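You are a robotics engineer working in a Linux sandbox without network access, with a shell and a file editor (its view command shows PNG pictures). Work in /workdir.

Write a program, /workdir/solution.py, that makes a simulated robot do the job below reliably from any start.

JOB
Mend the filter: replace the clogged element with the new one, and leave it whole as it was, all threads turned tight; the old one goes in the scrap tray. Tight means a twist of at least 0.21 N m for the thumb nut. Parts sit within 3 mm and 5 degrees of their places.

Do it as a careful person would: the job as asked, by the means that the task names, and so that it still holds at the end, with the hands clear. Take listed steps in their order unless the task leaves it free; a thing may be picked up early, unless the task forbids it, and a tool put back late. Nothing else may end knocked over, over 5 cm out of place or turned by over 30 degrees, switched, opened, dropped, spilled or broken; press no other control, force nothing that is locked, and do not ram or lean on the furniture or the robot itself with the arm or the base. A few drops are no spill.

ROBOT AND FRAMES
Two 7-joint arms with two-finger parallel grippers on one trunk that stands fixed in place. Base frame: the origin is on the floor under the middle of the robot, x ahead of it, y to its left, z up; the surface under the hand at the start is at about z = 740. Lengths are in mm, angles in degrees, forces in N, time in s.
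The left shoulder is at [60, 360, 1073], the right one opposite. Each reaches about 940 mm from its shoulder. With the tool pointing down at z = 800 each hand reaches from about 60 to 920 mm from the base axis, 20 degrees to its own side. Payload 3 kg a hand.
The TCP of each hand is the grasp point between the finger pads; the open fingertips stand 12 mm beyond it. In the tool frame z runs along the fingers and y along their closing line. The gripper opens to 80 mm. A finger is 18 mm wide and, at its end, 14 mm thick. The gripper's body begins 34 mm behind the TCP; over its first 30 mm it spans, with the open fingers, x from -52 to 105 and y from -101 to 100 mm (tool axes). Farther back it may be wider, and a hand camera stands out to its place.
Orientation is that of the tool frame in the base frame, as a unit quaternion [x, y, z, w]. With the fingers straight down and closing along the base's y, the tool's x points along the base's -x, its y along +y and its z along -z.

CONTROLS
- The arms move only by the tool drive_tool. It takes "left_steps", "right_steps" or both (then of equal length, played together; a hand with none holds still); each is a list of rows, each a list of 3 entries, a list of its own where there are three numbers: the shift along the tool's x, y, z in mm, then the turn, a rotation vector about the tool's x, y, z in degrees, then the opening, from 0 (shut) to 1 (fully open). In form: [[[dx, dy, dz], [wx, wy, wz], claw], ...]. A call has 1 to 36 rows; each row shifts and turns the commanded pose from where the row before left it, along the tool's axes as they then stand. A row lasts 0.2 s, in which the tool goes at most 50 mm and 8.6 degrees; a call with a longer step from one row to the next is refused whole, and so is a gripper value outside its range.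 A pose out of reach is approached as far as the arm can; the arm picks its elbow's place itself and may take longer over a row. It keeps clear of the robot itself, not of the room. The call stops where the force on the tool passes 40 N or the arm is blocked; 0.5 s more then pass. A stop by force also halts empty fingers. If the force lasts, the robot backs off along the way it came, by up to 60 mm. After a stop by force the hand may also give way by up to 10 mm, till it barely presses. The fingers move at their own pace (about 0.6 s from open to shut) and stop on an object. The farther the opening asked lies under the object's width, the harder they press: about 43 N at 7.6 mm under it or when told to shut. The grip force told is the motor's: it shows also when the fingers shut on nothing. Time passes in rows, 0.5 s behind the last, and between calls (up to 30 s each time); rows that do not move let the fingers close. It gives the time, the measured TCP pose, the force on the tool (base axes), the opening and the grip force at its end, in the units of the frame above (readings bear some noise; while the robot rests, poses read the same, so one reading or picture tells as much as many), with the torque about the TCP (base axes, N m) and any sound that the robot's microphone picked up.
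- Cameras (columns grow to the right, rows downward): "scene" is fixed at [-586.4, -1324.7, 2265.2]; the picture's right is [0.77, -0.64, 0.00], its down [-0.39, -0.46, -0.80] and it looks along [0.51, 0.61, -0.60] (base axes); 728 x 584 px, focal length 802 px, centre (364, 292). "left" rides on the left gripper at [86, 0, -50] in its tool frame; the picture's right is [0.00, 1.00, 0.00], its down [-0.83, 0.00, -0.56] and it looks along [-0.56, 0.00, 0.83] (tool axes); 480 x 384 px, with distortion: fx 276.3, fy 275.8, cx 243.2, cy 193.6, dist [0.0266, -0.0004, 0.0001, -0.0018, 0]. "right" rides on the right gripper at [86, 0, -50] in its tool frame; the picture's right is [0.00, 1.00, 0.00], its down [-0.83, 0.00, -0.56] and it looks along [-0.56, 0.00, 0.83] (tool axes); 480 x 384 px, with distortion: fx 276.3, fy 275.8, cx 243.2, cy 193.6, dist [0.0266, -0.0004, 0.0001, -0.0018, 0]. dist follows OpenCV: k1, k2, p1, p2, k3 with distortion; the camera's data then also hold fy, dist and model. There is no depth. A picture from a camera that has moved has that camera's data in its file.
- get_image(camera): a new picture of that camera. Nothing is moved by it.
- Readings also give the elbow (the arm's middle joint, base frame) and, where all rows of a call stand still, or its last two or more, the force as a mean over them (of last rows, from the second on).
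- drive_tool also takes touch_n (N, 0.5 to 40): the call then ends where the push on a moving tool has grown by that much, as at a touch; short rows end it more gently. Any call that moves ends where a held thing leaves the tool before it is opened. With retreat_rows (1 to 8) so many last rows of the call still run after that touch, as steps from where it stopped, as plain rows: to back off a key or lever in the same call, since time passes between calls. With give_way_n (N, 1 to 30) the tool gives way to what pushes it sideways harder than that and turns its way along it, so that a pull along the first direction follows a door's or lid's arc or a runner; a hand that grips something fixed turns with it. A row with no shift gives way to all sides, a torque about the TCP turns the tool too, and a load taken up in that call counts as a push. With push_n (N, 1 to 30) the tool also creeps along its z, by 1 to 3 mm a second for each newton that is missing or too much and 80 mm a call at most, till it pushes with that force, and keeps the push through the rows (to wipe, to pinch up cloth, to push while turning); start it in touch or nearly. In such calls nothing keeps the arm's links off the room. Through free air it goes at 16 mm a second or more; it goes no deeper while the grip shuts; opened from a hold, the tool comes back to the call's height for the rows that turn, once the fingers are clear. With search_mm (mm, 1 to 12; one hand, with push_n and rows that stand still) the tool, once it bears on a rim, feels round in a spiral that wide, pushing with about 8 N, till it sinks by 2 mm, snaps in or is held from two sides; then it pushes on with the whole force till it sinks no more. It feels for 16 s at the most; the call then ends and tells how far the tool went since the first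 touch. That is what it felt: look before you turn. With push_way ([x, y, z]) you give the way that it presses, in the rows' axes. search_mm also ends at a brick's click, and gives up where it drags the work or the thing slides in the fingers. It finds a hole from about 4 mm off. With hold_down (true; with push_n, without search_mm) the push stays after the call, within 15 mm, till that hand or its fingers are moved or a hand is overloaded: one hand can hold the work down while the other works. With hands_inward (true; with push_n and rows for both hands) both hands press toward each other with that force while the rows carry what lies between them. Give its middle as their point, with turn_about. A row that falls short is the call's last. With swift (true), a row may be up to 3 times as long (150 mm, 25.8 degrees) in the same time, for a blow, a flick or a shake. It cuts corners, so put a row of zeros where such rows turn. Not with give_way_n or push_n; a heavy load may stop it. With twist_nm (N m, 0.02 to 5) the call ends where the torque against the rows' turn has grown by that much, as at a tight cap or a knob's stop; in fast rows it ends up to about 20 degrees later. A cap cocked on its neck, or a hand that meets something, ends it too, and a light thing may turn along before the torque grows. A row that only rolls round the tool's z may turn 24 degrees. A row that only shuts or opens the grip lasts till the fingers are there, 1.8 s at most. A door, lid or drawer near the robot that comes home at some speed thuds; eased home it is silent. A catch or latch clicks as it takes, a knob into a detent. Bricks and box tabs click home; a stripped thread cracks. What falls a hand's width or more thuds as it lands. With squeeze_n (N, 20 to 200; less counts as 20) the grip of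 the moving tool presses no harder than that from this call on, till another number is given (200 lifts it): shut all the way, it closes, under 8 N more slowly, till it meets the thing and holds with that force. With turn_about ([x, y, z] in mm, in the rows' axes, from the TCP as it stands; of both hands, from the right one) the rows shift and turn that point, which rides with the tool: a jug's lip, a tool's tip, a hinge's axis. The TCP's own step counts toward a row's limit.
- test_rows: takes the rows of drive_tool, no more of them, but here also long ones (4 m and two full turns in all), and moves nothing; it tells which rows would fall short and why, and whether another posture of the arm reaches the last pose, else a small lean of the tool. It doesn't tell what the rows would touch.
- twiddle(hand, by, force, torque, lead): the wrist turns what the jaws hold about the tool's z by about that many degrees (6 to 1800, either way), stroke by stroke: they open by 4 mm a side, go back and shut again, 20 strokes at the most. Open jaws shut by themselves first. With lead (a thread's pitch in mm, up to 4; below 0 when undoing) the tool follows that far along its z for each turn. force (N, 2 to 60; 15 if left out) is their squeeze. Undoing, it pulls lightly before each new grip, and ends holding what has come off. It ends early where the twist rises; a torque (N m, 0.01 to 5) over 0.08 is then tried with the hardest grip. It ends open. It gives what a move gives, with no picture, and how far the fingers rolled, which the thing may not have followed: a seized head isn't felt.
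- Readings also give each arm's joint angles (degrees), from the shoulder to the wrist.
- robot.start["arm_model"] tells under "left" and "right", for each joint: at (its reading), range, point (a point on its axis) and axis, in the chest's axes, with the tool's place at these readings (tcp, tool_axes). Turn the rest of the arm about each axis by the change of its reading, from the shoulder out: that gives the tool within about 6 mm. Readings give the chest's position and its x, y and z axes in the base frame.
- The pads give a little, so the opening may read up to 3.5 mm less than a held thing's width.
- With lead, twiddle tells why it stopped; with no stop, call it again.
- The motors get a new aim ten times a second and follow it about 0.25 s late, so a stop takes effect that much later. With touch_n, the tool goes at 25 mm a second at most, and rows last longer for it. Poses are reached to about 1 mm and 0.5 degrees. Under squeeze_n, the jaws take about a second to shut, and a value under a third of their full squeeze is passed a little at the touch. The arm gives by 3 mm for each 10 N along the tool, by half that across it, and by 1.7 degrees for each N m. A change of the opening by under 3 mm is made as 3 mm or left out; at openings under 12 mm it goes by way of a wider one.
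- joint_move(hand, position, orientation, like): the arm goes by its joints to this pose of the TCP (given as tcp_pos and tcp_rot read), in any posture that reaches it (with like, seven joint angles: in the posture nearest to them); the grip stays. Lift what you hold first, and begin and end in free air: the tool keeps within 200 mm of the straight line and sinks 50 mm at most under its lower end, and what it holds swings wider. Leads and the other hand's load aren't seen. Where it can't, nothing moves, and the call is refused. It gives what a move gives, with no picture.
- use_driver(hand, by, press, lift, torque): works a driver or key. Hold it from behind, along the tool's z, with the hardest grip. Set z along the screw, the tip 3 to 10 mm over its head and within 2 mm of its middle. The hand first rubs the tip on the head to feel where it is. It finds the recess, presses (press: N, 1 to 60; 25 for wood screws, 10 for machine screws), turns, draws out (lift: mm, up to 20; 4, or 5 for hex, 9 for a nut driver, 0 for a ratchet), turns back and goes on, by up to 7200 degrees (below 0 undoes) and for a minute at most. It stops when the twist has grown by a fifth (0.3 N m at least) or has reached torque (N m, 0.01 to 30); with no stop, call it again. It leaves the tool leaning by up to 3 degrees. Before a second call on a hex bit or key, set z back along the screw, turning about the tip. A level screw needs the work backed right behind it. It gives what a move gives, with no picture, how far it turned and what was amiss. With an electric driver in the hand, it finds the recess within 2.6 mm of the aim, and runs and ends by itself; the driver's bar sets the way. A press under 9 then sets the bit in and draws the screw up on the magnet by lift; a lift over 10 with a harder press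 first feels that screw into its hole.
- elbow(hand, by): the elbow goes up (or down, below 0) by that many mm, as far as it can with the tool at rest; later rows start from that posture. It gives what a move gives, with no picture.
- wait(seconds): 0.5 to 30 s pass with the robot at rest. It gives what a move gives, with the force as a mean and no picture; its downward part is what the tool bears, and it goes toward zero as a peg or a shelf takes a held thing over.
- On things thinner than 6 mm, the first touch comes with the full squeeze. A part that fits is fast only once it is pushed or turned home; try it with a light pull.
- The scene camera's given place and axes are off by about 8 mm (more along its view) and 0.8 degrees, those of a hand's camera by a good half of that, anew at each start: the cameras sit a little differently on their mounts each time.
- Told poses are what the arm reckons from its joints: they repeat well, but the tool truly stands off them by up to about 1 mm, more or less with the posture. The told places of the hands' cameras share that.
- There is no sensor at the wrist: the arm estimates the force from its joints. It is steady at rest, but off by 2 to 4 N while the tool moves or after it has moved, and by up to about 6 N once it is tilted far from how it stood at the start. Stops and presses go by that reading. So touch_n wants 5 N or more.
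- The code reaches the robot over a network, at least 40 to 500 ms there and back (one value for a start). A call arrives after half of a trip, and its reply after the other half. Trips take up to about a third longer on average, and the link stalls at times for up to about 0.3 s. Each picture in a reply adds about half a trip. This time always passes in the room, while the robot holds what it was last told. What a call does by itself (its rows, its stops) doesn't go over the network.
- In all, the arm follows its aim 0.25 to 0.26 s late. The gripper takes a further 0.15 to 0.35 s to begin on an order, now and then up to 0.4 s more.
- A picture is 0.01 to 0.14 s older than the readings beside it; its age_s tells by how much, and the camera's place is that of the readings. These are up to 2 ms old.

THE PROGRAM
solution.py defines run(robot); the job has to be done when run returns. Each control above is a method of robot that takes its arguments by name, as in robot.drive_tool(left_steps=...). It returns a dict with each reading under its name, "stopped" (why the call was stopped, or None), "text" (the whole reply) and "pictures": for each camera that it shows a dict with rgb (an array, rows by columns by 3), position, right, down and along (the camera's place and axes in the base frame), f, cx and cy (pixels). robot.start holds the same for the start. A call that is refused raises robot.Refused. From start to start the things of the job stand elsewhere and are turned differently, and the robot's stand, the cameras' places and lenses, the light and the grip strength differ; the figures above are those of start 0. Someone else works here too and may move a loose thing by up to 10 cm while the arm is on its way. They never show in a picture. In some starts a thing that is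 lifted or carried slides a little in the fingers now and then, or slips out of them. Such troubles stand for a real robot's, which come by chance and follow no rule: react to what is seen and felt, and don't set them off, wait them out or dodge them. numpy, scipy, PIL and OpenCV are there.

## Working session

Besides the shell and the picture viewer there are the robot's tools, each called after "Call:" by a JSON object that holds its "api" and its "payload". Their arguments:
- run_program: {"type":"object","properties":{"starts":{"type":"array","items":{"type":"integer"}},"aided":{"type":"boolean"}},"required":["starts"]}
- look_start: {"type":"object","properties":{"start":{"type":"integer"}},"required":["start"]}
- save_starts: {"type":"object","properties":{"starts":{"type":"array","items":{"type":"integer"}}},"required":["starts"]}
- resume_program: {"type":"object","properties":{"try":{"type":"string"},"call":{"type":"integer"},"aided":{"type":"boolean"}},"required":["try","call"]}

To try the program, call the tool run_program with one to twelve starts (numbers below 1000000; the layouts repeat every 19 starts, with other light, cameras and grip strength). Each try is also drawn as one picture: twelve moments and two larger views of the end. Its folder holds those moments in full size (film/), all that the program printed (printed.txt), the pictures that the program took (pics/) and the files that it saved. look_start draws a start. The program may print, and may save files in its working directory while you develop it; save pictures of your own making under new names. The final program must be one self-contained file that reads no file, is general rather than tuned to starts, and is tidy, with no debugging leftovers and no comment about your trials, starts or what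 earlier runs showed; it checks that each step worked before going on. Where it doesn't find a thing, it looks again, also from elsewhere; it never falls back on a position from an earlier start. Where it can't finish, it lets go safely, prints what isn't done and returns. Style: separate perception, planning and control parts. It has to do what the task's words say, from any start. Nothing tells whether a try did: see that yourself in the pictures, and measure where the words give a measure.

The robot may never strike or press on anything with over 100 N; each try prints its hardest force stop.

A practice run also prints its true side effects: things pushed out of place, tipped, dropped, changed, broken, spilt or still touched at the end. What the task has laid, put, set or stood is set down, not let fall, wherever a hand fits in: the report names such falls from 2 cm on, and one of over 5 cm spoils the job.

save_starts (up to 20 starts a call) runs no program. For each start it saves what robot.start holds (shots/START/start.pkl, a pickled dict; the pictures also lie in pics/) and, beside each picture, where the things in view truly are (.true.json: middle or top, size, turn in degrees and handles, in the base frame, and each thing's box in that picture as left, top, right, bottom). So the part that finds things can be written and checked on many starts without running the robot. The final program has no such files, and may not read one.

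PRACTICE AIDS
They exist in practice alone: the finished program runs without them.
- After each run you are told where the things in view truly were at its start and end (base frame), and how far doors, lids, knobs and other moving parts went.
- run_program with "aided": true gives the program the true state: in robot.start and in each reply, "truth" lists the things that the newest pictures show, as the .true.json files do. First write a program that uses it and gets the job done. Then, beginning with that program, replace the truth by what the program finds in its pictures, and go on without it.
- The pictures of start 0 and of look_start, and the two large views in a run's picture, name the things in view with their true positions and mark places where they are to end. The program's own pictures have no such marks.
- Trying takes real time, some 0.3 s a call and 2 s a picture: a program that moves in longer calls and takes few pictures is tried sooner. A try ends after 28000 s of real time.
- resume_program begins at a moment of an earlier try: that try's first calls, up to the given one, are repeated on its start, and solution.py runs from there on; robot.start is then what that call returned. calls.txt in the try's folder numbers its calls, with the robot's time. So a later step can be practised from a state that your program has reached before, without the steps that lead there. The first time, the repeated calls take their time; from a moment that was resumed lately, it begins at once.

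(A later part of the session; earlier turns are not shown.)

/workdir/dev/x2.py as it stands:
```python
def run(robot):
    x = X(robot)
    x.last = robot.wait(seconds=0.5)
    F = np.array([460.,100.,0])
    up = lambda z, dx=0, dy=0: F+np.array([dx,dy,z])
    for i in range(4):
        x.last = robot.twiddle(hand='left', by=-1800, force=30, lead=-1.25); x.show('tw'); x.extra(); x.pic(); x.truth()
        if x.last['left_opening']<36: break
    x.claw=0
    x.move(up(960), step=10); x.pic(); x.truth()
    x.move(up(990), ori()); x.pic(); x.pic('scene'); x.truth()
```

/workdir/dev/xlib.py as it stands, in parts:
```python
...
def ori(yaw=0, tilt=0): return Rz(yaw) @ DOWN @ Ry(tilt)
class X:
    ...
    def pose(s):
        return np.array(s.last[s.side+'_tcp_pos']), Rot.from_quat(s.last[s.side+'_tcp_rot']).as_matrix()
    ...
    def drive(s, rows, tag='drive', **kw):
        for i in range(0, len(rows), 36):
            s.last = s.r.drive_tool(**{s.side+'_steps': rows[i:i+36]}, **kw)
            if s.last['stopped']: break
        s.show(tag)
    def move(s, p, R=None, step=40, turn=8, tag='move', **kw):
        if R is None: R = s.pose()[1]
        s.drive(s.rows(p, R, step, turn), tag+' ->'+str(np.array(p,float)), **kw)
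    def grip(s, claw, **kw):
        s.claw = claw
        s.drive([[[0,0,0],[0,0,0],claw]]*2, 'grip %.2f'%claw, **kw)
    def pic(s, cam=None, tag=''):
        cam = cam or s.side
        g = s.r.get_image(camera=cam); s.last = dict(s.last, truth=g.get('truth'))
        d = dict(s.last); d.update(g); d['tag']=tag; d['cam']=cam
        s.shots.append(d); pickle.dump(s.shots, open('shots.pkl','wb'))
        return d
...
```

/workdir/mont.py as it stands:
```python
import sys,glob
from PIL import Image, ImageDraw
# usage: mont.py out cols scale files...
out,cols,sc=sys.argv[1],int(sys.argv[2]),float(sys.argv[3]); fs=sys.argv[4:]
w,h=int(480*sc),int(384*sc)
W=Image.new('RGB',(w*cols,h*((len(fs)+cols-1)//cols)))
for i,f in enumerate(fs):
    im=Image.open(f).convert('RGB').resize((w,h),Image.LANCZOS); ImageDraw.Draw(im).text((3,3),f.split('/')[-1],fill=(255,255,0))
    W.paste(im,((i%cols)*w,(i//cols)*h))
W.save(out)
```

Call:
{"api": "resume_program", "payload": {"try": "runs/007_start4", "call": 95, "aided": true}}

```text
start 4: the program crashed; ended at 318 s after 20 calls; force stops 0; side effects: none; picture: runs/008_start4/film.png
truly, at the start (base frame, mm): new element middle [475.0, 284.0, 785.0], turned -59.0 degrees; element retainer middle [460.0, 100.0, 877.0], turned -90.0 degrees; filter cover middle [460.0, 100.0, 850.0], turned -90.0 degrees; thumb nut middle [460.0, 100.0, 918.0], turned -90.0 degrees; clogged element middle [460.0, 100.0, 832.0], turned -90.0 degrees; scrap tray top [450.0, -60.0, 754.0], turned -90.0 degrees; leaflet middle [692.0, 167.0, 883.0], turned -73.0 degrees; scrap tray middle [450.0, -60.0, 767.0], turned -90.0 degrees
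truly, at the end (base frame, mm): new element middle [475.0, 284.0, 785.0], turned -59.0 degrees; element retainer middle [330.0, 139.0, 760.0], turned -90.0 degrees; filter cover middle [399.0, 381.0, 810.0], turned -90.0 degrees; thumb nut middle [380.0, 219.0, 758.0], turned -104.0 degrees; clogged element middle [459.0, 100.0, 832.0], turned -85.0 degrees; scrap tray top [450.0, -60.0, 754.0], turned -90.0 degrees; leaflet middle [692.0, 167.0, 883.0], turned -73.0 degrees; scrap tray middle [450.0, -60.0, 767.0], turned -90.0 degrees
, 60.8] [260.0, 327.9, 1329.1]
move ->[450. -60. 830.] | t 305.1 p [450.2, -59.9, 830.9] F [-2.6, 0.8, 1.3] T [-0.05, -0.17, 0.02] o 0.0 g 29.2 stop 
       clogged element [459.0, 100.0, 832.0] yaw -85.0 tilt 0 [797.0, 867.0]
move ->[450. -60. 800.] | t 308.0 p [449.5, -60.3, 798.6] F [-3.8, 0.2, 1.4] T [-0.2, -0.27, 0.1] o 0.0 g 29.8 stop 
       clogged element [459.0, 100.0, 832.0] yaw -85.0 tilt 0 [797.0, 867.0]
grip 1.00 | t 309.6 p [449.5, -60.2, 798.6] F [-3.7, 0.3, 1.4] T [-0.2, -0.27, 0.1] o 80.1 g 0.1 stop 
move ->[ 450.  -60. 1000.] | t 311.5 p [450.2, -59.8, 999.9] F [-2.9, -0.5, 2.5] T [0.11, -0.15, -0.01] o 80.1 g 0.0 stop 
       clogged element [459.0, 100.0, 832.0] yaw -85.0 tilt 0 [797.0, 867.0]
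move ->[ 460.  100. 1000.] | t 313.2 p [459.0, 99.7, 999.0] F [-2.7, 0.5, 1.0] T [-0.08, -0.33, -0.15] o 80.1 g 0.1 stop 
move ->[460. 100. 940.] | t 314.3 p [460.5, 101.2, 940.1] F [-3.5, 0.2, 2.0] T [-0.2, -0.23, -0.06] o 80.1 g 0.0 stop 
move ->[ 460.  100. 1000.] | t 315.4 p [460.4, 99.7, 1000.4] F [-3.7, 0.5, 1.8] T [0.04, -0.31, -0.08] o 80.1 g 0.0 stop 
swing | t 316.6 p [460.5, 99.4, 1000.1] F [-3.0, 0.7, 1.4] T [-0.06, -0.27, -0.05] o 80.1 g 0.0 stop 
     [163.3, 14.9, -115.4, 149.8, 89.5, -2.4, 115.1] [36.2, 275.1, 1387.0]
move ->[460. 100. 940.] | t 317.4 p [459.9, 99.6, 998.5] F [-3.3, -0.4, 1.3] T [0.07, -0.23, -0.01] o 80.1 g 0.0 stop 
move ->[ 460.  100. 1000.] | t 318.3 p [460.3, 99.9, 998.4] F [-2.4, 0.1, 1.2] T [-0.06, -0.15, -0.05] o 80.1 g 0.0 stop 
Traceback (most recent call last):
  File "solution.py", line 66, in run
    x.swing([475,284,1000],-180,-150,0,45); R=ori(-150,45); x.pic()
    ~~~~~~~^^^^^^^^^^^^^^^^^^^^^^^^^^^^^^^
  File "solution.py", line 52, in swing
    s.drive(rows,'swing'); print('    ', s.last[s.side+'_joint angles'], s.last[s.side+'_elbow'])
    ~~~~~~~^^^^^^^^^^^^^^
  File "solution.py", line 29, in drive
    s.last = s.r.drive_tool(**{s.side+'_steps': rows[i:i+36]}, **kw)
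             ~~~~~~~~~~~~~~^^^^^^^^^^^^^^^^^^^^^^^^^^^^^^^^^^^^^^^^^
Refused: row 1 steps farther than a row can; nothing moved
```

```bash
cd /workdir; cut -c1-170 runs/008_start4/printed.txt | head -30; python3 mont.py pics/m.png 4 0.9 $(ls runs/008_start4/pics/*png | tail -18 | sed '2d;12d')
```

```text
swing | t 301.1 p [451.4, -60.4, 981.2] F [-0.6, -0.4, 0.6] T [0.15, -0.19, -0.06] o 0.0 g 29.1 stop 
     [-8.8, 27.3, 48.9, 111.0, 24.9, 66.1, 60.8] [260.0, 327.9, 1329.1]
move ->[450. -60. 830.] | t 305.1 p [450.2, -59.9, 830.9] F [-2.6, 0.8, 1.3] T [-0.05, -0.17, 0.02] o 0.0 g 29.2 stop 
       clogged element [459.0, 100.0, 832.0] yaw -85.0 tilt 0 [797.0, 867.0]
move ->[450. -60. 800.] | t 308.0 p [449.5, -60.3, 798.6] F [-3.8, 0.2, 1.4] T [-0.2, -0.27, 0.1] o 0.0 g 29.8 stop 
       clogged element [459.0, 100.0, 832.0] yaw -85.0 tilt 0 [797.0, 867.0]
grip 1.00 | t 309.6 p [449.5, -60.2, 798.6] F [-3.7, 0.3, 1.4] T [-0.2, -0.27, 0.1] o 80.1 g 0.1 stop 
move ->[ 450.  -60. 1000.] | t 311.5 p [450.2, -59.8, 999.9] F [-2.9, -0.5, 2.5] T [0.11, -0.15, -0.01] o 80.1 g 0.0 stop 
       clogged element [459.0, 100.0, 832.0] yaw -85.0 tilt 0 [797.0, 867.0]
move ->[ 460.  100. 1000.] | t 313.2 p [459.0, 99.7, 999.0] F [-2.7, 0.5, 1.0] T [-0.08, -0.33, -0.15] o 80.1 g 0.1 stop 
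move ->[460. 100. 940.] | t 314.3 p [460.5, 101.2, 940.1] F [-3.5, 0.2, 2.0] T [-0.2, -0.23, -0.06] o 80.1 g 0.0 stop 
move ->[ 460.  100. 1000.] | t 315.4 p [460.4, 99.7, 1000.4] F [-3.7, 0.5, 1.8] T [0.04, -0.31, -0.08] o 80.1 g 0.0 stop 
swing | t 316.6 p [460.5, 99.4, 1000.1] F [-3.0, 0.7, 1.4] T [-0.06, -0.27, -0.05] o 80.1 g 0.0 stop 
     [163.3, 14.9, -115.4, 149.8, 89.5, -2.4, 115.1] [36.2, 275.1, 1387.0]
move ->[460. 100. 940.] | t 317.4 p [459.9, 99.6, 998.5] F [-3.3, -0.4, 1.3] T [0.07, -0.23, -0.01] o 80.1 g 0.0 stop 
move ->[ 460.  100. 1000.] | t 318.3 p [460.3, 99.9, 998.4] F [-2.4, 0.1, 1.2] T [-0.06, -0.15, -0.05] o 80.1 g 0.0 stop 
Traceback (most recent call last):
  File "solution.py", line 66, in run
    x.swing([475,284,1000],-180,-150,0,45); R=ori(-150,45); x.pic()
    ~~~~~~~^^^^^^^^^^^^^^^^^^^^^^^^^^^^^^^
  File "solution.py", line 52, in swing
    s.drive(rows,'swing'); print('    ', s.last[s.side+'_joint angles'], s.last[s.side+'_elbow'])
    ~~~~~~~^^^^^^^^^^^^^^
  File "solution.py", line 29, in drive
    s.last = s.r.drive_tool(**{s.side+'_steps': rows[i:i+36]}, **kw)
             ~~~~~~~~~~~~~~^^^^^^^^^^^^^^^^^^^^^^^^^^^^^^^^^^^^^^^^^
```

View /workdir/pics/m.png

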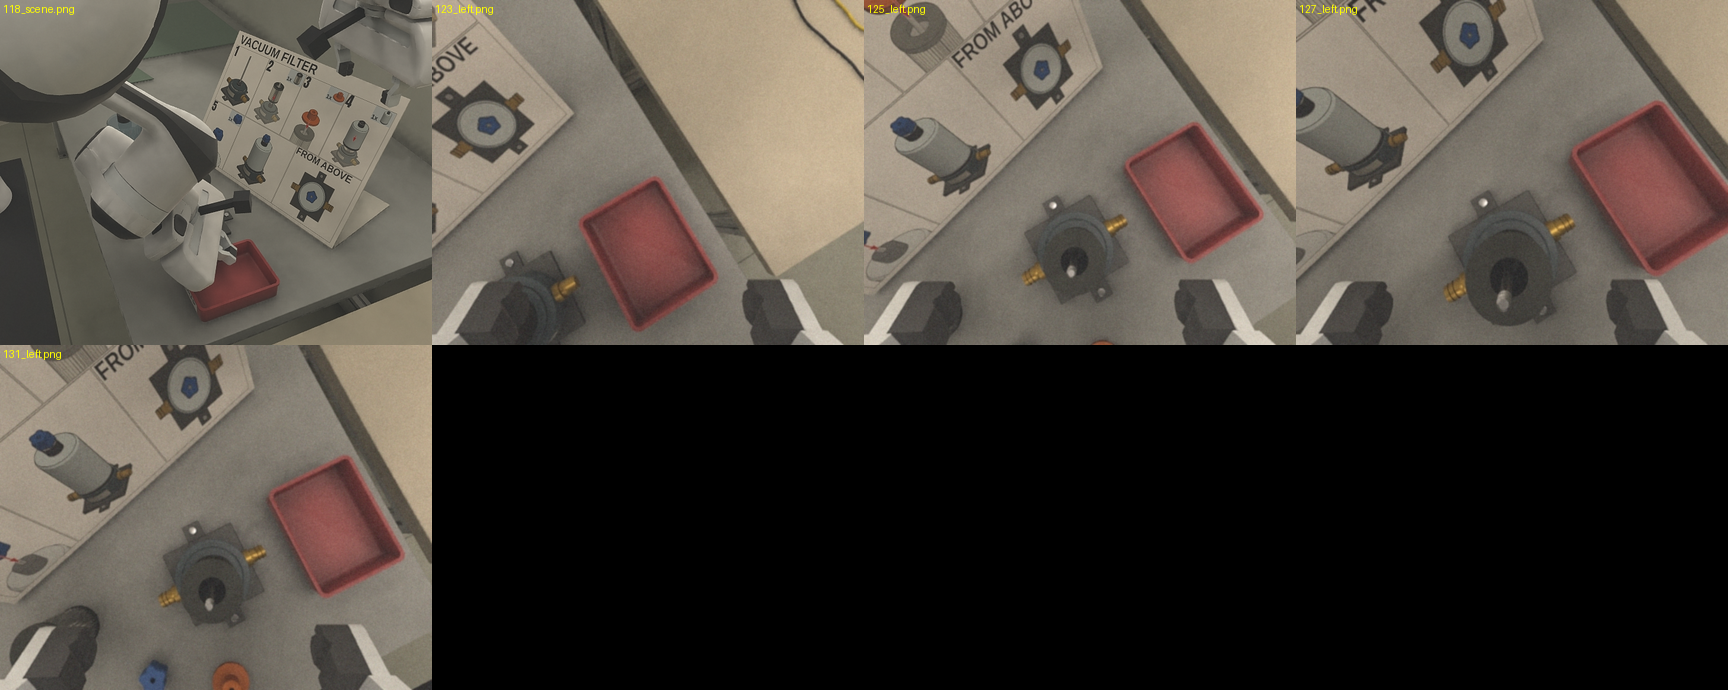

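```bash
cd /workdir; sed -n 90,104p runs/008_start4/calls.txt; ls runs/008_start4 runs/008_start4/film; python3 -c "
import pickle
s=pickle.load(open('runs/008_start4/shots.pkl','rb'))
for d in s: print(d['time'], d['left_tcp_pos'], d['left_tcp_rot'], d['left_joint angles'], d['left_elbow'])
"
```

```text
90 289.3 s get_image
91 292.1 s drive_tool
92 292.2 s get_image
93 295.4 s drive_tool
94 295.4 s get_image
95 297.1 s drive_tool
96 298.1 s wait
97 300.3 s drive_tool
98 301.1 s drive_tool
99 305.1 s drive_tool
100 305.1 s get_image
101 308.0 s drive_tool
102 308.0 s get_image
103 309.6 s drive_tool
104 311.5 s drive_tool
runs/008_start4:
calls.txt
film
film.png
pics
printed.txt
shots.pkl
solution.py

runs/008_start4/film:
00_257s.png
01_257s.png
02_270s.png
03_270s.png
04_287s.png
05_287s.png
06_305s.png
07_305s.png
08_305s.png
09_305s.png
10_318s.png
11_318s.png
305.1 [450.2, -59.9, 830.9] [0.892, -0.238, 0.37, 0.102] [104.5, 44.7, -49.6, 119.3, 163.6, 8.2, 62.5] [55.9, 92.0, 1260.1]
308.0 [449.5, -60.3, 798.6] [0.892, -0.24, 0.369, 0.097] [112.0, 57.4, -53.6, 119.9, 153.3, 13.6, 84.9] [12.0, 64.0, 1202.0]
311.5 [450.2, -59.8, 999.9] [0.892, -0.24, 0.369, 0.097] [106.8, 18.7, -48.8, 121.1, 129.0, -12.5, 81.2] [74.9, 196.0, 1354.9]
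313.2 [459.0, 99.7, 999.0] [0.893, -0.237, 0.369, 0.102] [158.2, 16.7, -113.8, 144.7, 127.3, 2.2, 73.2] [33.0, 268.1, 1385.1]
314.3 [460.5, 101.2, 940.1] [0.892, -0.238, 0.371, 0.097] [131.6, 24.4, -88.1, 145.0, 141.1, 12.4, 65.0] [34.2, 206.1, 1360.0]
317.4 [459.9, 99.6, 998.5] [0.918, -0.21, 0.327, 0.08] [155.0, 21.5, -108.0, 150.2, 91.3, 4.3, 116.9] [10.0, 250.2, 1376.0]
```

View /workdir/runs/008_start4/film.png

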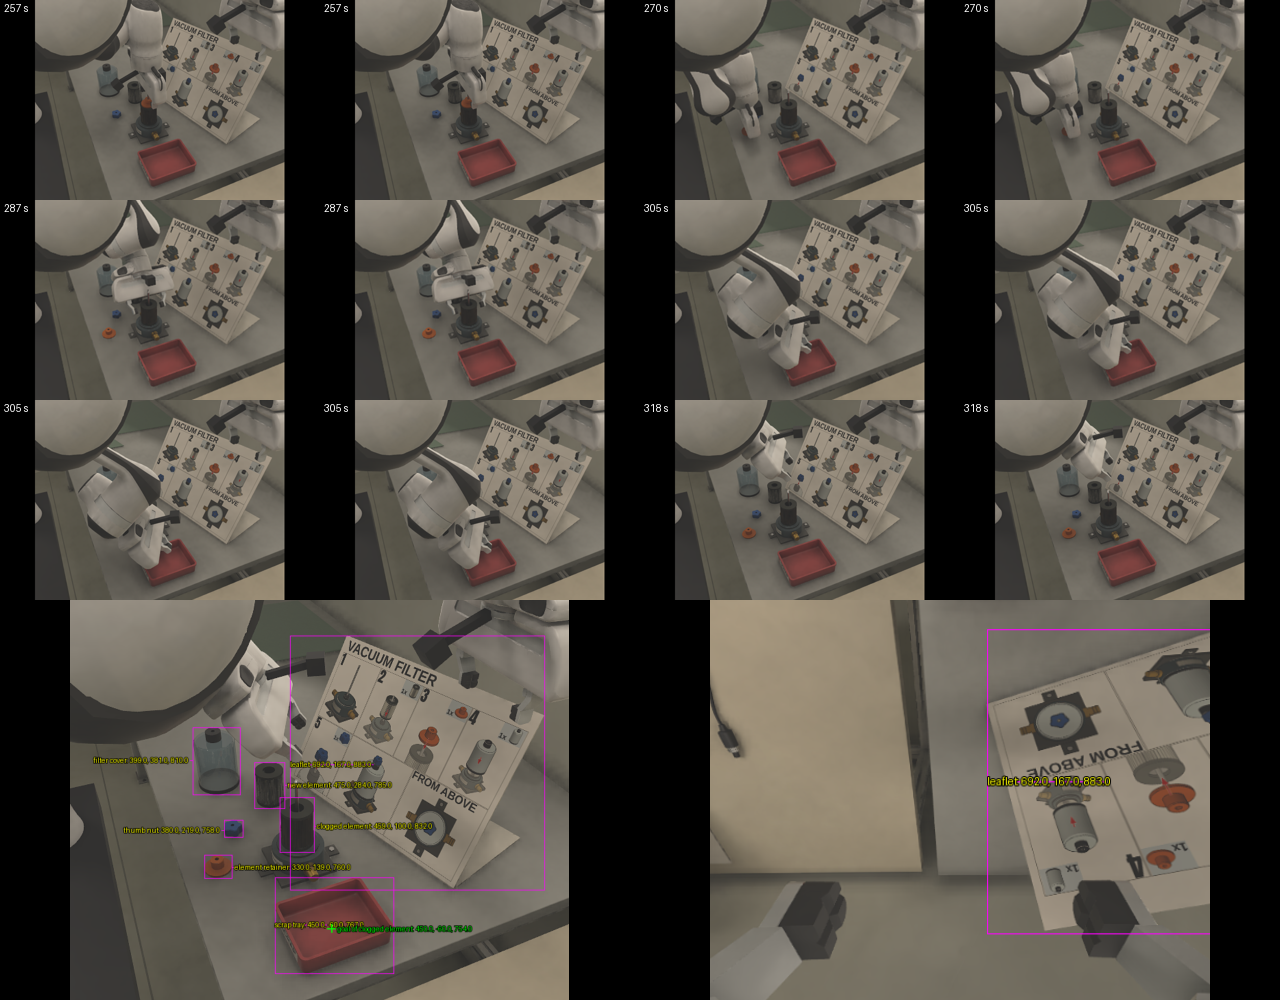

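```bash
cd /workdir; cat > dev/x6.py <<'E'
def run(robot):
    x = X(robot); x.show=lambda tag: None
    def tr(name='new element'):
        for t in x.last['truth']:
            if t['name']==name and 'centre' in t: return t
    def rep(tag):
        t=tr(); p,R=x.pose()
        s=x.last['stopped']
        ex=[l for l in x.last['text'].split('\n') if not l.startswith(('left','right_','chest','time','stopped'))]
        print(tag, x.last['time'], 'tcp',p.round(0), 'rel',None if t is None else (np.array(t['centre'])-p).round(0), t and t['tilt'], x.last['left_opening'], s or '', ex or '')
    F=np.array(tr('filter cover')['centre'])
    x.move([F[0]-30,F[1]+150,1060],ori()); x.pic()
    for k in range(3):
        t=tr()
        if t is None: return
        c=np.array(t['centre']); print('at',c,t['tilt'])
        if t['tilt']>10 and t['tilt']<170: return
        R=ori(-90) if abs(c[0]-F[0])<110 else ori()
        x.move([c[0],c[1],1000],R); x.move([c[0],c[1],870],R); x.pic(); c2=np.array(tr()['centre'])
        if np.linalg.norm(c2-c)>3: print('MOVED',c,c2, x.last['time']); c=c2; x.move([c[0],c[1],870],R)
        x.move([c[0],c[1],805],R,step=15); x.grip(0); rep('grip')
        for p in ([c[0],c[1],830],[c[0],c[1],900],[c[0],c[1],980],[F[0]-30,F[1]+330,980],[c[0],c[1],980],[c[0],c[1],825]):
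            x.move(p,R,step=15); rep('  c')
            if x.last['left_opening']<40 or x.last['stopped']: break
        else:
            x.move([c[0],c[1],790],R,step=3,touch_n=6)
        x.grip(1.0); p,_=x.pose(); x.move([p[0],p[1],1060],R); x.pic(); x.pic('scene')
E
cat dev/xlib.py dev/x6.py > solution.py
```

```text
(no output)
```

Call:
{"api": "run_program", "payload": {"starts": [4,1,2,3,6,9,10,15], "aided": true}}

```text
start 4: the program ran to its end; ended at 57 s after 45 calls; force stops 0; side effects: none; picture: runs/009_start4/film.png
truly, at the start (base frame, mm): new element middle [475.0, 284.0, 785.0], turned -59.0 degrees; element retainer middle [460.0, 100.0, 877.0], turned -90.0 degrees; filter cover middle [460.0, 100.0, 850.0], turned -90.0 degrees; thumb nut middle [460.0, 100.0, 918.0], turned -90.0 degrees; clogged element middle [460.0, 100.0, 832.0], turned -90.0 degrees; scrap tray top [450.0, -60.0, 754.0], turned -90.0 degrees; leaflet middle [692.0, 167.0, 883.0], turned -73.0 degrees; scrap tray middle [450.0, -60.0, 767.0], turned -90.0 degrees
truly, at the end (base frame, mm): new element middle [439.0, 451.0, 785.0], turned -12.0 degrees; element retainer middle [460.0, 100.0, 877.0], turned -90.0 degrees; filter cover middle [460.0, 100.0, 850.0], turned -90.0 degrees; thumb nut middle [460.0, 100.0, 918.0], turned -90.0 degrees; clogged element middle [460.0, 100.0, 832.0], turned -90.0 degrees; scrap tray top [450.0, -60.0, 754.0], turned -90.0 degrees; leaflet middle [692.0, 167.0, 883.0], turned -73.0 degrees; scrap tray middle [450.0, -60.0, 767.0], turned -90.0 degrees
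at [475. 284. 785.] 0
grip 9.9 tcp [475. 284. 805.] rel [ -0.  -0. -20.] 0 53.4  
  c 10.9 tcp [475. 284. 830.] rel [  0.  -0. -45.] 0 52.8  
  c 12.5 tcp [476. 284. 900.] rel [ -0.   0. -45.] 1 52.5  
  c 14.3 tcp [474. 283. 980.] rel [  0.   1. -45.] 1 52.5  
  c 17.0 tcp [430. 430. 980.] rel [  0.   0. -44.] 0 52.5  
  c 18.3 tcp [445. 382. 980.] rel [   2.   22. -195.] 0 30.0 stopped in row 4 (left hand): the held thing left the tool; the commanded pose is now the measured one ['heard: thud']
at [447. 404. 785.] 0
grip 27.4 tcp [447. 403. 804.] rel [  0.   1. -19.] 0 53.1  
  c 28.3 tcp [447. 404. 830.] rel [ -0.  -0. -20.] 0 53.1  
  c 29.9 tcp [447. 404. 901.] rel [ -0.   0. -20.] 1 53.1  
  c 31.7 tcp [448. 404. 980.] rel [  0.   0. -19.] 0 53.1  
  c 32.9 tcp [430. 430. 979.] rel [  0.   0. -19.] 0 53.1  
  c 34.0 tcp [447. 404. 980.] rel [  0.   0. -19.] 0 53.1  
  c 36.8 tcp [448. 405. 826.] rel [  0.  -0. -20.] 0 53.1  
at [447. 405. 785.] 0
grip 48.6 tcp [448. 405. 805.] rel [  0.  -0. -20.] 0 53.1  
  c 49.6 tcp [447. 405. 829.] rel [  0.  -1. -19.] 0 53.1  
  c 51.2 tcp [447. 405. 900.] rel [ -0.  -0. -19.] 0 53.1  
  c 52.9 tcp [447. 406. 980.] rel [  0.  -1. -19.] 0 53.1  
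  c 54.1 tcp [430. 429. 980.] rel [   7.   25. -194.] 2 43.2 stopped in row 2 (left hand): the held thing left the tool; the commanded pose is now the measured one ['heard: thud']

start 1: the program ran to its end; ended at 74 s after 45 calls; force stops 0; side effects: none; picture: runs/009_start1/film.png
truly, at the start (base frame, mm): new element middle [344.0, 222.0, 785.0], turned -101.0 degrees; element retainer middle [410.0, 50.0, 877.0], turned -90.0 degrees; filter cover middle [410.0, 50.0, 850.0], turned -90.0 degrees; thumb nut middle [410.0, 50.0, 918.0], turned -90.0 degrees; clogged element middle [410.0, 50.0, 832.0], turned -90.0 degrees; scrap tray top [400.0, -110.0, 754.0], turned -90.0 degrees; leaflet middle [657.0, 59.0, 883.0], turned -103.0 degrees
truly, at the end (base frame, mm): new element middle [316.0, 305.0, 785.0], turned -91.0 degrees; element retainer middle [410.0, 50.0, 877.0], turned -90.0 degrees; filter cover middle [410.0, 50.0, 850.0], turned -90.0 degrees; thumb nut middle [410.0, 50.0, 918.0], turned -90.0 degrees; clogged element middle [410.0, 50.0, 832.0], turned -90.0 degrees; scrap tray top [400.0, -110.0, 754.0], turned -90.0 degrees; leaflet middle [657.0, 59.0, 883.0], turned -103.0 degrees
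at [344. 222. 785.] 0
grip 11.6 tcp [344. 222. 805.] rel [ -0.  -0. -20.] 0 52.4  
  c 12.7 tcp [344. 222. 830.] rel [  0.   1. -20.] 0 52.4  
  c 14.4 tcp [344. 222. 900.] rel [  0.   1. -20.] 0 52.4  
  c 16.4 tcp [344. 222. 980.] rel [  0.   1. -19.] 0 52.4  
  c 19.3 tcp [379. 380. 980.] rel [  1.   0. -20.] 0 52.4  
  c 22.2 tcp [344. 222. 981.] rel [  0.   0. -20.] 0 52.4  
  c 25.1 tcp [345. 222. 825.] rel [  0.  -0. -20.] 1 52.4  
at [345. 222. 785.] 0
grip 38.7 tcp [345. 222. 805.] rel [ -0.   0. -20.] 0 52.3  
  c 39.8 tcp [345. 222. 830.] rel [  0.   0. -20.] 1 52.3  
  c 41.5 tcp [345. 222. 901.] rel [  0.  -0. -20.] 1 52.3  
  c 43.4 tcp [345. 222. 979.] rel [ -0.   0. -20.] 0 52.3  
  c 46.4 tcp [380. 380. 980.] rel [ -0.   0. -19.] 0 52.3  
  c 49.3 tcp [346. 222. 980.] rel [  0.   0. -19.] 1 52.3  
  c 52.2 tcp [346. 223. 826.] rel [  0.   0. -20.] 1 52.3  
at [345. 222. 785.] 0
MOVED [345. 222. 785.] [314. 268. 785.] 61.6
grip 68.5 tcp [315. 268. 805.] rel [  1.  36. -20.] 0 0.0  
  c 69.6 tcp [314. 268. 830.] rel [  2.  36. -45.] 0 0.0

start 2: the program ran to its end; ended at 80 s after 51 calls; force stops 0; side effects: none; picture: runs/009_start2/film.png
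truly, at the start (base frame, mm): new element middle [600.0, 178.0, 785.0], turned 133.0 degrees; element retainer middle [560.0, 50.0, 877.0], turned -90.0 degrees; filter cover middle [560.0, 50.0, 850.0], turned -90.0 degrees; thumb nut middle [560.0, 50.0, 918.0], turned -90.0 degrees; clogged element middle [560.0, 50.0, 832.0], turned -90.0 degrees; scrap tray top [550.0, -110.0, 754.0], turned -90.0 degrees
truly, at the end (base frame, mm): new element middle [608.0, 243.0, 785.0], turned 135.0 degrees; element retainer middle [560.0, 50.0, 877.0], turned -90.0 degrees; filter cover middle [560.0, 50.0, 850.0], turned -90.0 degrees; thumb nut middle [560.0, 50.0, 918.0], turned -90.0 degrees; clogged element middle [560.0, 50.0, 832.0], turned -90.0 degrees; scrap tray top [550.0, -110.0, 754.0], turned -90.0 degrees; leaflet middle [809.0, 97.0, 883.0], turned -78.0 degrees
at [600. 178. 785.] 0
grip 9.4 tcp [600. 177. 805.] rel [  0.   1. -20.] 0 52.4  
  c 10.3 tcp [600. 178. 830.] rel [  0.   1. -20.] 0 52.4  
  c 11.9 tcp [599. 178. 900.] rel [ -0.   1. -19.] 0 52.4  
  c 13.7 tcp [600. 179. 980.] rel [ -0.   1. -20.] 0 52.4  
  c 17.5 tcp [530. 379. 980.] rel [  0.   1. -20.] 1 52.4  
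  c 21.1 tcp [600. 178. 980.] rel [ -0.   2. -20.] 0 51.9  
  c 23.8 tcp [599. 178. 825.] rel [  0.   2. -20.] 0 51.9  
at [599. 180. 785.] 0
MOVED [599. 180. 785.] [608. 237. 785.] 32.4
grip 36.9 tcp [608. 237. 805.] rel [ -0.   5. -20.] 0 51.9  
  c 37.8 tcp [608. 237. 830.] rel [  0.   6. -20.] 0 51.9  
  c 39.4 tcp [607. 237. 900.] rel [ -0.   5. -19.] 0 51.9  
  c 41.2 tcp [607. 236. 981.] rel [ -0.   6. -20.] 0 51.9  
  c 44.0 tcp [530. 380. 979.] rel [ -0.   6. -20.] 0 51.9  
  c 46.7 tcp [608. 237. 980.] rel [ -0.   5. -20.] 0 51.9  
  c 49.5 tcp [608. 237. 825.] rel [  0.   5. -20.] 0 51.9  
at [608. 242. 785.] 0
grip 61.6 tcp [608. 242. 805.] rel [  0.  -0. -20.] 0 51.9  
  c 62.6 tcp [608. 242. 830.] rel [  0.  -0. -21.] 0 51.9  
  c 64.2 tcp [607. 243. 900.] rel [  1.   0. -20.] 0 51.9  
  c 66.0 tcp [608. 242. 980.] rel [ -0.   0. -20.] 0 51.9  
  c 68.7 tcp [530. 380. 980.] rel [  0.   0. -20.] 0 51.9  
  c 71.5 tcp [608. 242. 980.] rel [ -0.   0. -20.] 0 51.9  
  c 74.3 tcp [608. 242. 825.] rel [  0.   0. -20.] 0 51.9

start 3: the program ran to its end; ended at 77 s after 46 calls; force stops 0; side effects: none; picture: runs/009_start3/film.png
truly, at the start (base frame, mm): new element middle [431.0, 149.0, 785.0], turned -147.0 degrees; element retainer middle [460.0, 0.0, 877.0], turned -90.0 degrees; filter cover middle [460.0, 0.0, 850.0], turned -90.0 degrees; thumb nut middle [460.0, 0.0, 918.0], turned -90.0 degrees; clogged element middle [460.0, 0.0, 832.0], turned -90.0 degrees; scrap tray top [450.0, -160.0, 754.0], turned -90.0 degrees; leaflet middle [719.0, 111.0, 883.0], turned -90.0 degrees; scrap tray middle [450.0, -160.0, 767.0], turned -90.0 degrees
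truly, at the end (base frame, mm): new element middle [419.0, 332.0, 785.0], turned -130.0 degrees; element retainer middle [460.0, 0.0, 877.0], turned -90.0 degrees; filter cover middle [460.0, 0.0, 850.0], turned -90.0 degrees; thumb nut middle [460.0, 0.0, 918.0], turned -90.0 degrees; clogged element middle [460.0, 0.0, 832.0], turned -90.0 degrees; scrap tray top [450.0, -160.0, 754.0], turned -90.0 degrees; scrap tray middle [450.0, -160.0, 767.0], turned -90.0 degrees; leaflet middle [719.0, 111.0, 883.0], turned -90.0 degrees
at [431. 149. 785.] 0
grip 11.5 tcp [431. 148. 805.] rel [ -0.   1. -20.] 0 53.4  
  c 12.7 tcp [431. 149. 830.] rel [ -0.   0. -20.] 1 53.4  
  c 14.4 tcp [431. 149. 901.] rel [ -1.   1. -20.] 0 53.4  
  c 16.4 tcp [431. 149. 980.] rel [ -0.   1. -21.] 0 53.4  
  c 19.7 tcp [430. 329. 980.] rel [ -0.   1. -21.] 0 53.4  
  c 22.9 tcp [432. 150. 980.] rel [ -1.   0. -20.] 0 53.4  
  c 25.8 tcp [430. 148. 825.] rel [ -0.   0. -20.] 0 53.4  
at [431. 149. 785.] 0
grip 40.0 tcp [431. 149. 805.] rel [ -1.   0. -20.] 0 53.4  
  c 41.1 tcp [431. 149. 829.] rel [ -1.   0. -20.] 1 53.4  
  c 42.9 tcp [431. 149. 900.] rel [  0.   1. -21.] 1 53.4  
  c 44.8 tcp [431. 149. 981.] rel [  0.   1. -20.] 1 53.4  
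  c 48.2 tcp [429. 329. 979.] rel [ -0.   1. -20.] 1 53.4  
  c 51.5 tcp [431. 148. 982.] rel [ -1.   1. -21.] 0 53.4  
  c 53.2 tcp [431. 149. 922.] rel [  -9.   -9. -138.] 0 2.9 stopped in row 5 (left hand): the held thing left the tool; the commanded pose is now the measured one ['heard: thud']
at [422. 140. 785.] 0
grip 64.3 tcp [423. 141. 805.] rel [ -1.  -1. -20.] 0 53.5  
  c 65.5 tcp [422. 140. 830.] rel [ -0.  -0. -20.] 0 53.5  
  c 67.2 tcp [422. 140. 901.] rel [ -1.  -1. -20.] 0 53.5  
  c 69.2 tcp [421. 140. 980.] rel [ -0.  -0. -20.] 0 53.5  
  c 72.5 tcp [430. 331. 979.] rel [ -11.    1. -194.] 0 43.4 stopped in row 13 (left hand): the held thing left the tool; the commanded pose is now the measured one ['heard: thud']

start 6: the program ran to its end; ended at 83 s after 50 calls; force stops 0; side effects: none; picture: runs/009_start6/film.png
truly, at the start (base frame, mm): new element middle [650.0, 144.0, 785.0], turned -121.0 degrees; element retainer middle [610.0, 0.0, 877.0], turned -90.0 degrees; filter cover middle [610.0, 0.0, 850.0], turned -90.0 degrees; thumb nut middle [610.0, 0.0, 918.0], turned -90.0 degrees; clogged element middle [610.0, 0.0, 832.0], turned -90.0 degrees; scrap tray top [600.0, -160.0, 754.0], turned -90.0 degrees; scrap tray middle [600.0, -160.0, 767.0], turned -90.0 degrees
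truly, at the end (base frame, mm): new element middle [650.0, 146.0, 785.0], turned -121.0 degrees; element retainer middle [610.0, 0.0, 877.0], turned -90.0 degrees; filter cover middle [610.0, 0.0, 850.0], turned -90.0 degrees; thumb nut middle [610.0, 0.0, 918.0], turned -90.0 degrees; clogged element middle [610.0, 0.0, 832.0], turned -90.0 degrees; scrap tray top [600.0, -160.0, 754.0], turned -90.0 degrees; leaflet middle [956.0, 37.0, 883.0], turned -86.0 degrees; scrap tray middle [600.0, -160.0, 767.0], turned -90.0 degrees
at [650. 144. 785.] 0
grip 10.0 tcp [649. 144. 805.] rel [ -0.   1. -20.] 0 53.5  
  c 10.9 tcp [650. 144. 830.] rel [  0.   0. -20.] 1 53.5  
  c 12.6 tcp [650. 144. 901.] rel [ -0.   1. -21.] 1 53.5  
  c 14.4 tcp [650. 143. 980.] rel [  0.   1. -21.] 1 53.5  
  c 17.8 tcp [580. 330. 978.] rel [  0.   1. -20.] 1 53.5  
  c 21.2 tcp [650. 143. 980.] rel [ -0.   1. -20.] 1 53.5  
  c 24.0 tcp [650. 144. 825.] rel [ -0.   0. -20.] 1 53.5  
at [650. 145. 785.] 0
grip 35.9 tcp [650. 145. 805.] rel [ -0.  -0. -20.] 0 53.5  
  c 36.9 tcp [650. 145. 829.] rel [  0.   0. -19.] 0 53.5  
  c 38.5 tcp [650. 145. 900.] rel [  0.  -0. -20.] 0 53.5  
  c 40.3 tcp [650. 145. 980.] rel [  0.  -0. -20.] 0 53.5  
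  c 43.7 tcp [581. 329. 980.] rel [  0.  -0. -20.] 0 53.5  
  c 47.1 tcp [649. 144. 980.] rel [ -1.  -0. -20.] 0 53.5  
  c 49.9 tcp [650. 145. 825.] rel [ -0.  -0. -20.] 0 53.5  
at [650. 146. 785.] 0
grip 62.4 tcp [650. 146. 806.] rel [ -0.  -0. -21.] 0 53.5  
  c 63.4 tcp [649. 145. 830.] rel [ -0.  -0. -21.] 1 53.5  
  c 65.0 tcp [651. 147. 900.] rel [  0.   0. -21.] 0 53.5  
  c 66.8 tcp [649. 146. 981.] rel [ -0.  -1. -21.] 1 53.5  
  c 70.3 tcp [581. 331. 979.] rel [ -0.   0. -21.] 0 53.5  
  c 73.7 tcp [649. 146. 980.] rel [  0.   0. -21.] 0 53.5  
  c 76.5 tcp [651. 146. 825.] rel [ -1.   0. -21.] 1 53.5

start 9: the program ran to its end; ended at 80 s after 50 calls; force stops 0; side effects: none; picture: runs/009_start9/film.png
truly, at the start (base frame, mm): new element middle [439.0, 105.0, 785.0], turned 144.0 degrees; element retainer middle [460.0, -50.0, 877.0], turned -90.0 degrees; filter cover middle [460.0, -50.0, 850.0], turned -90.0 degrees; thumb nut middle [460.0, -50.0, 918.0], turned -90.0 degrees; clogged element middle [460.0, -50.0, 832.0], turned -90.0 degrees; scrap tray top [450.0, -210.0, 754.0], turned -90.0 degrees; leaflet middle [687.0, 76.0, 883.0], turned -85.0 degrees
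truly, at the end (base frame, mm): new element middle [438.0, 106.0, 785.0], turned 143.0 degrees; element retainer middle [460.0, -50.0, 877.0], turned -90.0 degrees; filter cover middle [460.0, -50.0, 850.0], turned -90.0 degrees; thumb nut middle [460.0, -50.0, 918.0], turned -90.0 degrees; clogged element middle [460.0, -50.0, 832.0], turned -90.0 degrees; scrap tray top [450.0, -210.0, 754.0], turned -90.0 degrees; leaflet middle [687.0, 76.0, 883.0], turned -85.0 degrees; scrap tray middle [450.0, -210.0, 767.0], turned -90.0 degrees
at [439. 105. 785.] 0
grip 9.8 tcp [439. 105. 804.] rel [ -0.   0. -19.] 0 53.3  
  c 10.8 tcp [439. 105. 830.] rel [ -0.  -0. -19.] 1 53.3  
  c 12.5 tcp [439. 105. 900.] rel [  0.  -0. -19.] 1 53.3  
  c 14.3 tcp [439. 105. 980.] rel [  0.  -0. -19.] 0 53.3  
  c 17.3 tcp [429. 280. 980.] rel [  0.  -0. -19.] 0 53.3  
  c 20.3 tcp [440. 105. 980.] rel [ -0.  -0. -19.] 0 53.3  
  c 23.1 tcp [439. 105. 825.] rel [  0.  -0. -19.] 0 53.3  
at [438. 106. 785.] 0
grip 35.5 tcp [438. 106. 805.] rel [ -0.   0. -20.] 0 53.3  
  c 36.5 tcp [438. 106. 829.] rel [  0.   0. -20.] 0 53.3  
  c 38.1 tcp [438. 106. 901.] rel [  0.  -1. -20.] 1 53.3  
  c 40.0 tcp [438. 106. 980.] rel [ -0.  -0. -20.] 0 53.3  
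  c 43.0 tcp [430. 280. 980.] rel [ -0.  -0. -20.] 0 53.3  
  c 46.0 tcp [437. 107. 980.] rel [ -0.   0. -20.] 1 53.3  
  c 48.8 tcp [438. 106. 825.] rel [  0.   0. -20.] 0 53.3  
at [438. 105. 785.] 0
grip 61.1 tcp [438. 105. 805.] rel [ -0.   1. -20.] 0 53.0  
  c 62.1 tcp [438. 105. 830.] rel [  0.   1. -20.] 0 53.0  
  c 63.7 tcp [438. 105. 900.] rel [  0.   1. -21.] 0 53.0  
  c 65.5 tcp [438. 105. 981.] rel [  0.   1. -20.] 0 53.0  
  c 68.5 tcp [431. 280. 979.] rel [  0.   1. -20.] 1 53.0  
  c 71.5 tcp [437. 105. 980.] rel [ -0.   1. -20.] 0 53.0  
  c 74.3 tcp [438. 105. 826.] rel [  0.   1. -21.] 0 53.0

start 10: the program ran to its end; ended at 84 s after 50 calls; force stops 0; side effects: none; picture: runs/009_start10/film.png
truly, at the start (base frame, mm): new element middle [345.0, 157.0, 785.0], turned -159.0 degrees; element retainer middle [460.0, 0.0, 877.0], turned -90.0 degrees; filter cover middle [460.0, 0.0, 850.0], turned -90.0 degrees; thumb nut middle [460.0, 0.0, 918.0], turned -90.0 degrees; clogged element middle [460.0, 0.0, 832.0], turned -90.0 degrees; scrap tray top [450.0, -160.0, 754.0], turned -90.0 degrees
truly, at the end (base frame, mm): new element middle [344.0, 157.0, 785.0], turned -159.0 degrees; element retainer middle [460.0, 0.0, 877.0], turned -90.0 degrees; filter cover middle [460.0, 0.0, 850.0], turned -90.0 degrees; thumb nut middle [460.0, 0.0, 918.0], turned -90.0 degrees; clogged element middle [460.0, 0.0, 832.0], turned -90.0 degrees; scrap tray top [450.0, -160.0, 754.0], turned -90.0 degrees; scrap tray middle [450.0, -160.0, 767.0], turned -90.0 degrees
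at [345. 157. 785.] 0
grip 8.6 tcp [345. 156. 805.] rel [  0.  -0. -20.] 0 52.7  
  c 9.6 tcp [345. 158. 830.] rel [  0.  -0. -20.] 0 52.7  
  c 11.3 tcp [345. 156. 901.] rel [  1.  -0. -20.] 0 52.7  
  c 13.2 tcp [345. 157. 980.] rel [ -0.  -0. -20.] 0 52.7  
  c 16.4 tcp [429. 330. 980.] rel [  1.  -0. -20.] 0 52.7  
  c 19.7 tcp [345. 157. 980.] rel [  0.  -0. -20.] 0 52.7  
  c 22.6 tcp [345. 158. 826.] rel [  1.   0. -20.] 0 52.7  
at [346. 157. 785.] 0
grip 35.8 tcp [346. 157. 805.] rel [ -1.   0. -20.] 0 52.7  
  c 36.9 tcp [346. 157. 830.] rel [  0.  -0. -20.] 0 52.7  
  c 38.6 tcp [346. 157. 900.] rel [ -0.   0. -20.] 0 52.7  
  c 40.5 tcp [346. 157. 981.] rel [  0.  -0. -20.] 0 52.7  
  c 43.7 tcp [431. 330. 980.] rel [  0.   0. -20.] 0 52.7  
  c 47.0 tcp [347. 157. 980.] rel [ -0.  -0. -20.] 0 52.7  
  c 49.9 tcp [346. 157. 826.] rel [  0.   0. -20.] 0 52.7  
at [346. 157. 785.] 0
grip 62.9 tcp [347. 156. 805.] rel [ -1.   0. -20.] 0 52.7  
  c 64.0 tcp [346. 158. 830.] rel [ -2.   0. -20.] 0 52.7  
  c 65.7 tcp [346. 156. 900.] rel [ -1.  -0. -19.] 1 52.7  
  c 67.6 tcp [346. 157. 980.] rel [ -1.   0. -20.] 1 52.7  
  c 70.9 tcp [430. 330. 980.] rel [ -1.  -0. -20.] 0 52.7  
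  c 74.2 tcp [346. 157. 979.] rel [ -1.   0. -19.] 1 52.7  
  c 77.0 tcp [346. 157. 825.] rel [ -2.   0. -19.] 0 52.7

start 15: the program ran to its end; ended at 89 s after 51 calls; force stops 0; side effects: none; picture: runs/009_start15/film.png
truly, at the start (base frame, mm): new element middle [383.0, 134.0, 785.0], turned -13.0 degrees; element retainer middle [410.0, -50.0, 877.0], turned -90.0 degrees; filter cover middle [410.0, -50.0, 850.0], turned -90.0 degrees; thumb nut middle [410.0, -50.0, 918.0], turned -90.0 degrees; clogged element middle [410.0, -50.0, 832.0], turned -90.0 degrees; scrap tray top [400.0, -210.0, 754.0], turned -90.0 degrees; scrap tray middle [400.0, -210.0, 767.0], turned -90.0 degrees; leaflet middle [709.0, -5.0, 883.0], turned -78.0 degrees
truly, at the end (base frame, mm): new element middle [377.0, 183.0, 785.0], turned -15.0 degrees; element retainer middle [410.0, -50.0, 877.0], turned -90.0 degrees; filter cover middle [410.0, -50.0, 850.0], turned -90.0 degrees; thumb nut middle [410.0, -50.0, 918.0], turned -90.0 degrees; clogged element middle [410.0, -50.0, 832.0], turned -90.0 degrees; scrap tray top [400.0, -210.0, 754.0], turned -90.0 degrees; scrap tray middle [400.0, -210.0, 767.0], turned -90.0 degrees; leaflet middle [709.0, -5.0, 883.0], turned -78.0 degrees
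at [383. 134. 785.] 0
grip 11.2 tcp [383. 134. 805.] rel [ -0.  -0. -20.] 0 51.8  
  c 12.5 tcp [383. 134. 830.] rel [ -0.  -1. -20.] 0 51.8  
  c 14.3 tcp [382. 134. 900.] rel [  0.  -0. -20.] 0 51.8  
  c 16.3 tcp [384. 134. 979.] rel [  0.  -0. -20.] 0 51.8  
  c 19.1 tcp [380. 280. 979.] rel [ -0.  -0. -20.] 1 51.8  
  c 21.9 tcp [384. 135. 981.] rel [ -0.  -1. -21.] 0 51.8  
  c 25.0 tcp [384. 134. 824.] rel [  0.  -1. -20.] 0 51.8  
at [383. 134. 785.] 0
MOVED [383. 134. 785.] [377. 184. 785.] 36.5
grip 42.1 tcp [377. 184. 805.] rel [  1.  -0. -20.] 0 51.8  
  c 43.2 tcp [377. 183. 830.] rel [  1.  -0. -20.] 0 51.8  
  c 45.0 tcp [377. 184. 900.] rel [  0.  -0. -20.] 0 51.8  
  c 47.2 tcp [377. 184. 980.] rel [  0.   0. -20.] 0 51.8  
  c 49.4 tcp [379. 280. 979.] rel [  1.  -0. -19.] 0 51.8  
  c 51.6 tcp [378. 184. 980.] rel [  0.   0. -19.] 0 51.8  
  c 54.7 tcp [378. 184. 825.] rel [  0.   0. -20.] 0 51.8  
at [377. 184. 785.] 0
grip 69.1 tcp [378. 184. 805.] rel [ -0.  -0. -20.] 0 51.8  
  c 70.4 tcp [378. 184. 830.] rel [ -0.  -0. -19.] 0 51.8  
  c 72.2 tcp [376. 184. 900.] rel [ -0.  -1. -20.] 0 51.8  
  c 74.3 tcp [377. 184. 980.] rel [ -0.  -0. -19.] 0 51.8  
  c 76.4 tcp [380. 280. 980.] rel [  0.  -0. -19.] 0 51.8  
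  c 78.6 tcp [377. 184. 980.] rel [ -0.   0. -20.] 0 51.8  
  c 81.6 tcp [377. 184. 825.] rel [ -0.  -1. -19.] 0 51.8
```

```bash
cd /workdir; cat > dev/x7.py <<'E'
import time
def run(robot):
    x = X(robot); log=open('log.txt','w')
    x.show=lambda tag: print(tag, x.last['time'], x.pose()[0], x.last['left_joint angles'], x.last['stopped'], file=log, flush=True)
    y = X(robot,'right'); y.show=lambda tag: print(tag, y.last['time'], y.pose()[0], y.last['right_joint angles'], y.last['stopped'], file=log, flush=True)
    y.move([330,-680,1230], ori(-50), step=48); x.last=y.last
    def sw(p,y0,y1,t0,t1):
        p0,R0=x.pose(); p=np.array(p,float)
        n=int(np.ceil(max((abs(y1-y0)+abs(t1-t0))/(7.5 if t0 or t1 or np.linalg.norm(p-p0)>3 else 7.5), np.linalg.norm(p-p0)/45,1)))
        P=[p0+(p-p0)*i/n for i in range(n+1)]; Rs=[R0]+[ori(y0+(y1-y0)*i/n, t0+(t1-t0)*i/n) for i in range(1,n+1)]
        x.drive([[(Rs[i].T@(P[i+1]-P[i])).tolist(), np.degrees(Rot.from_matrix(Rs[i].T@Rs[i+1]).as_rotvec()).tolist(), 1.0] for i in range(n)], str(p))
    sw([500,180,1190],0,0,0,25); x.pic(tag='s1')
    sw([500,-60,1190],0,0,25,25); x.pic(tag='s2')
    F=[np.array(t['centre']) for t in x.last['truth']+robot.start['truth'] if t['name']=='thumb nut'][0]; F[2]=0
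    up = lambda z, dx=0, dy=0: F+np.array([dx,dy,z])
    sw(up(1100,-20,230),0,0,25,25); x.pic(tag='s3')
    sw(up(1040,-30,60),0,0,25,0); x.pic(tag='c')
    sw(up(990,-60,-50),0,0,0,0); x.pic(tag='c')
    sw(up(990,30,0),0,0,0,0); x.pic(tag='c')
    sw(up(950),0,0,0,0); x.pic(tag='c')
    sw(up(950),0,90,0,0); x.pic(tag='c')
    sw(up(960),90,90,0,45); x.pic(tag='c')
    sw(up(950),90,-90,45,0); x.pic(tag='c')
    sw(up(950),-90,-170,0,0); x.pic(tag='c')
    psi=-120 if F[0]<600 else -170
    sw(up(960),-170,psi,0,45); x.pic(tag='c')
E
cat dev/xlib.py dev/x7.py > solution.py
```

```text
(no output)
```

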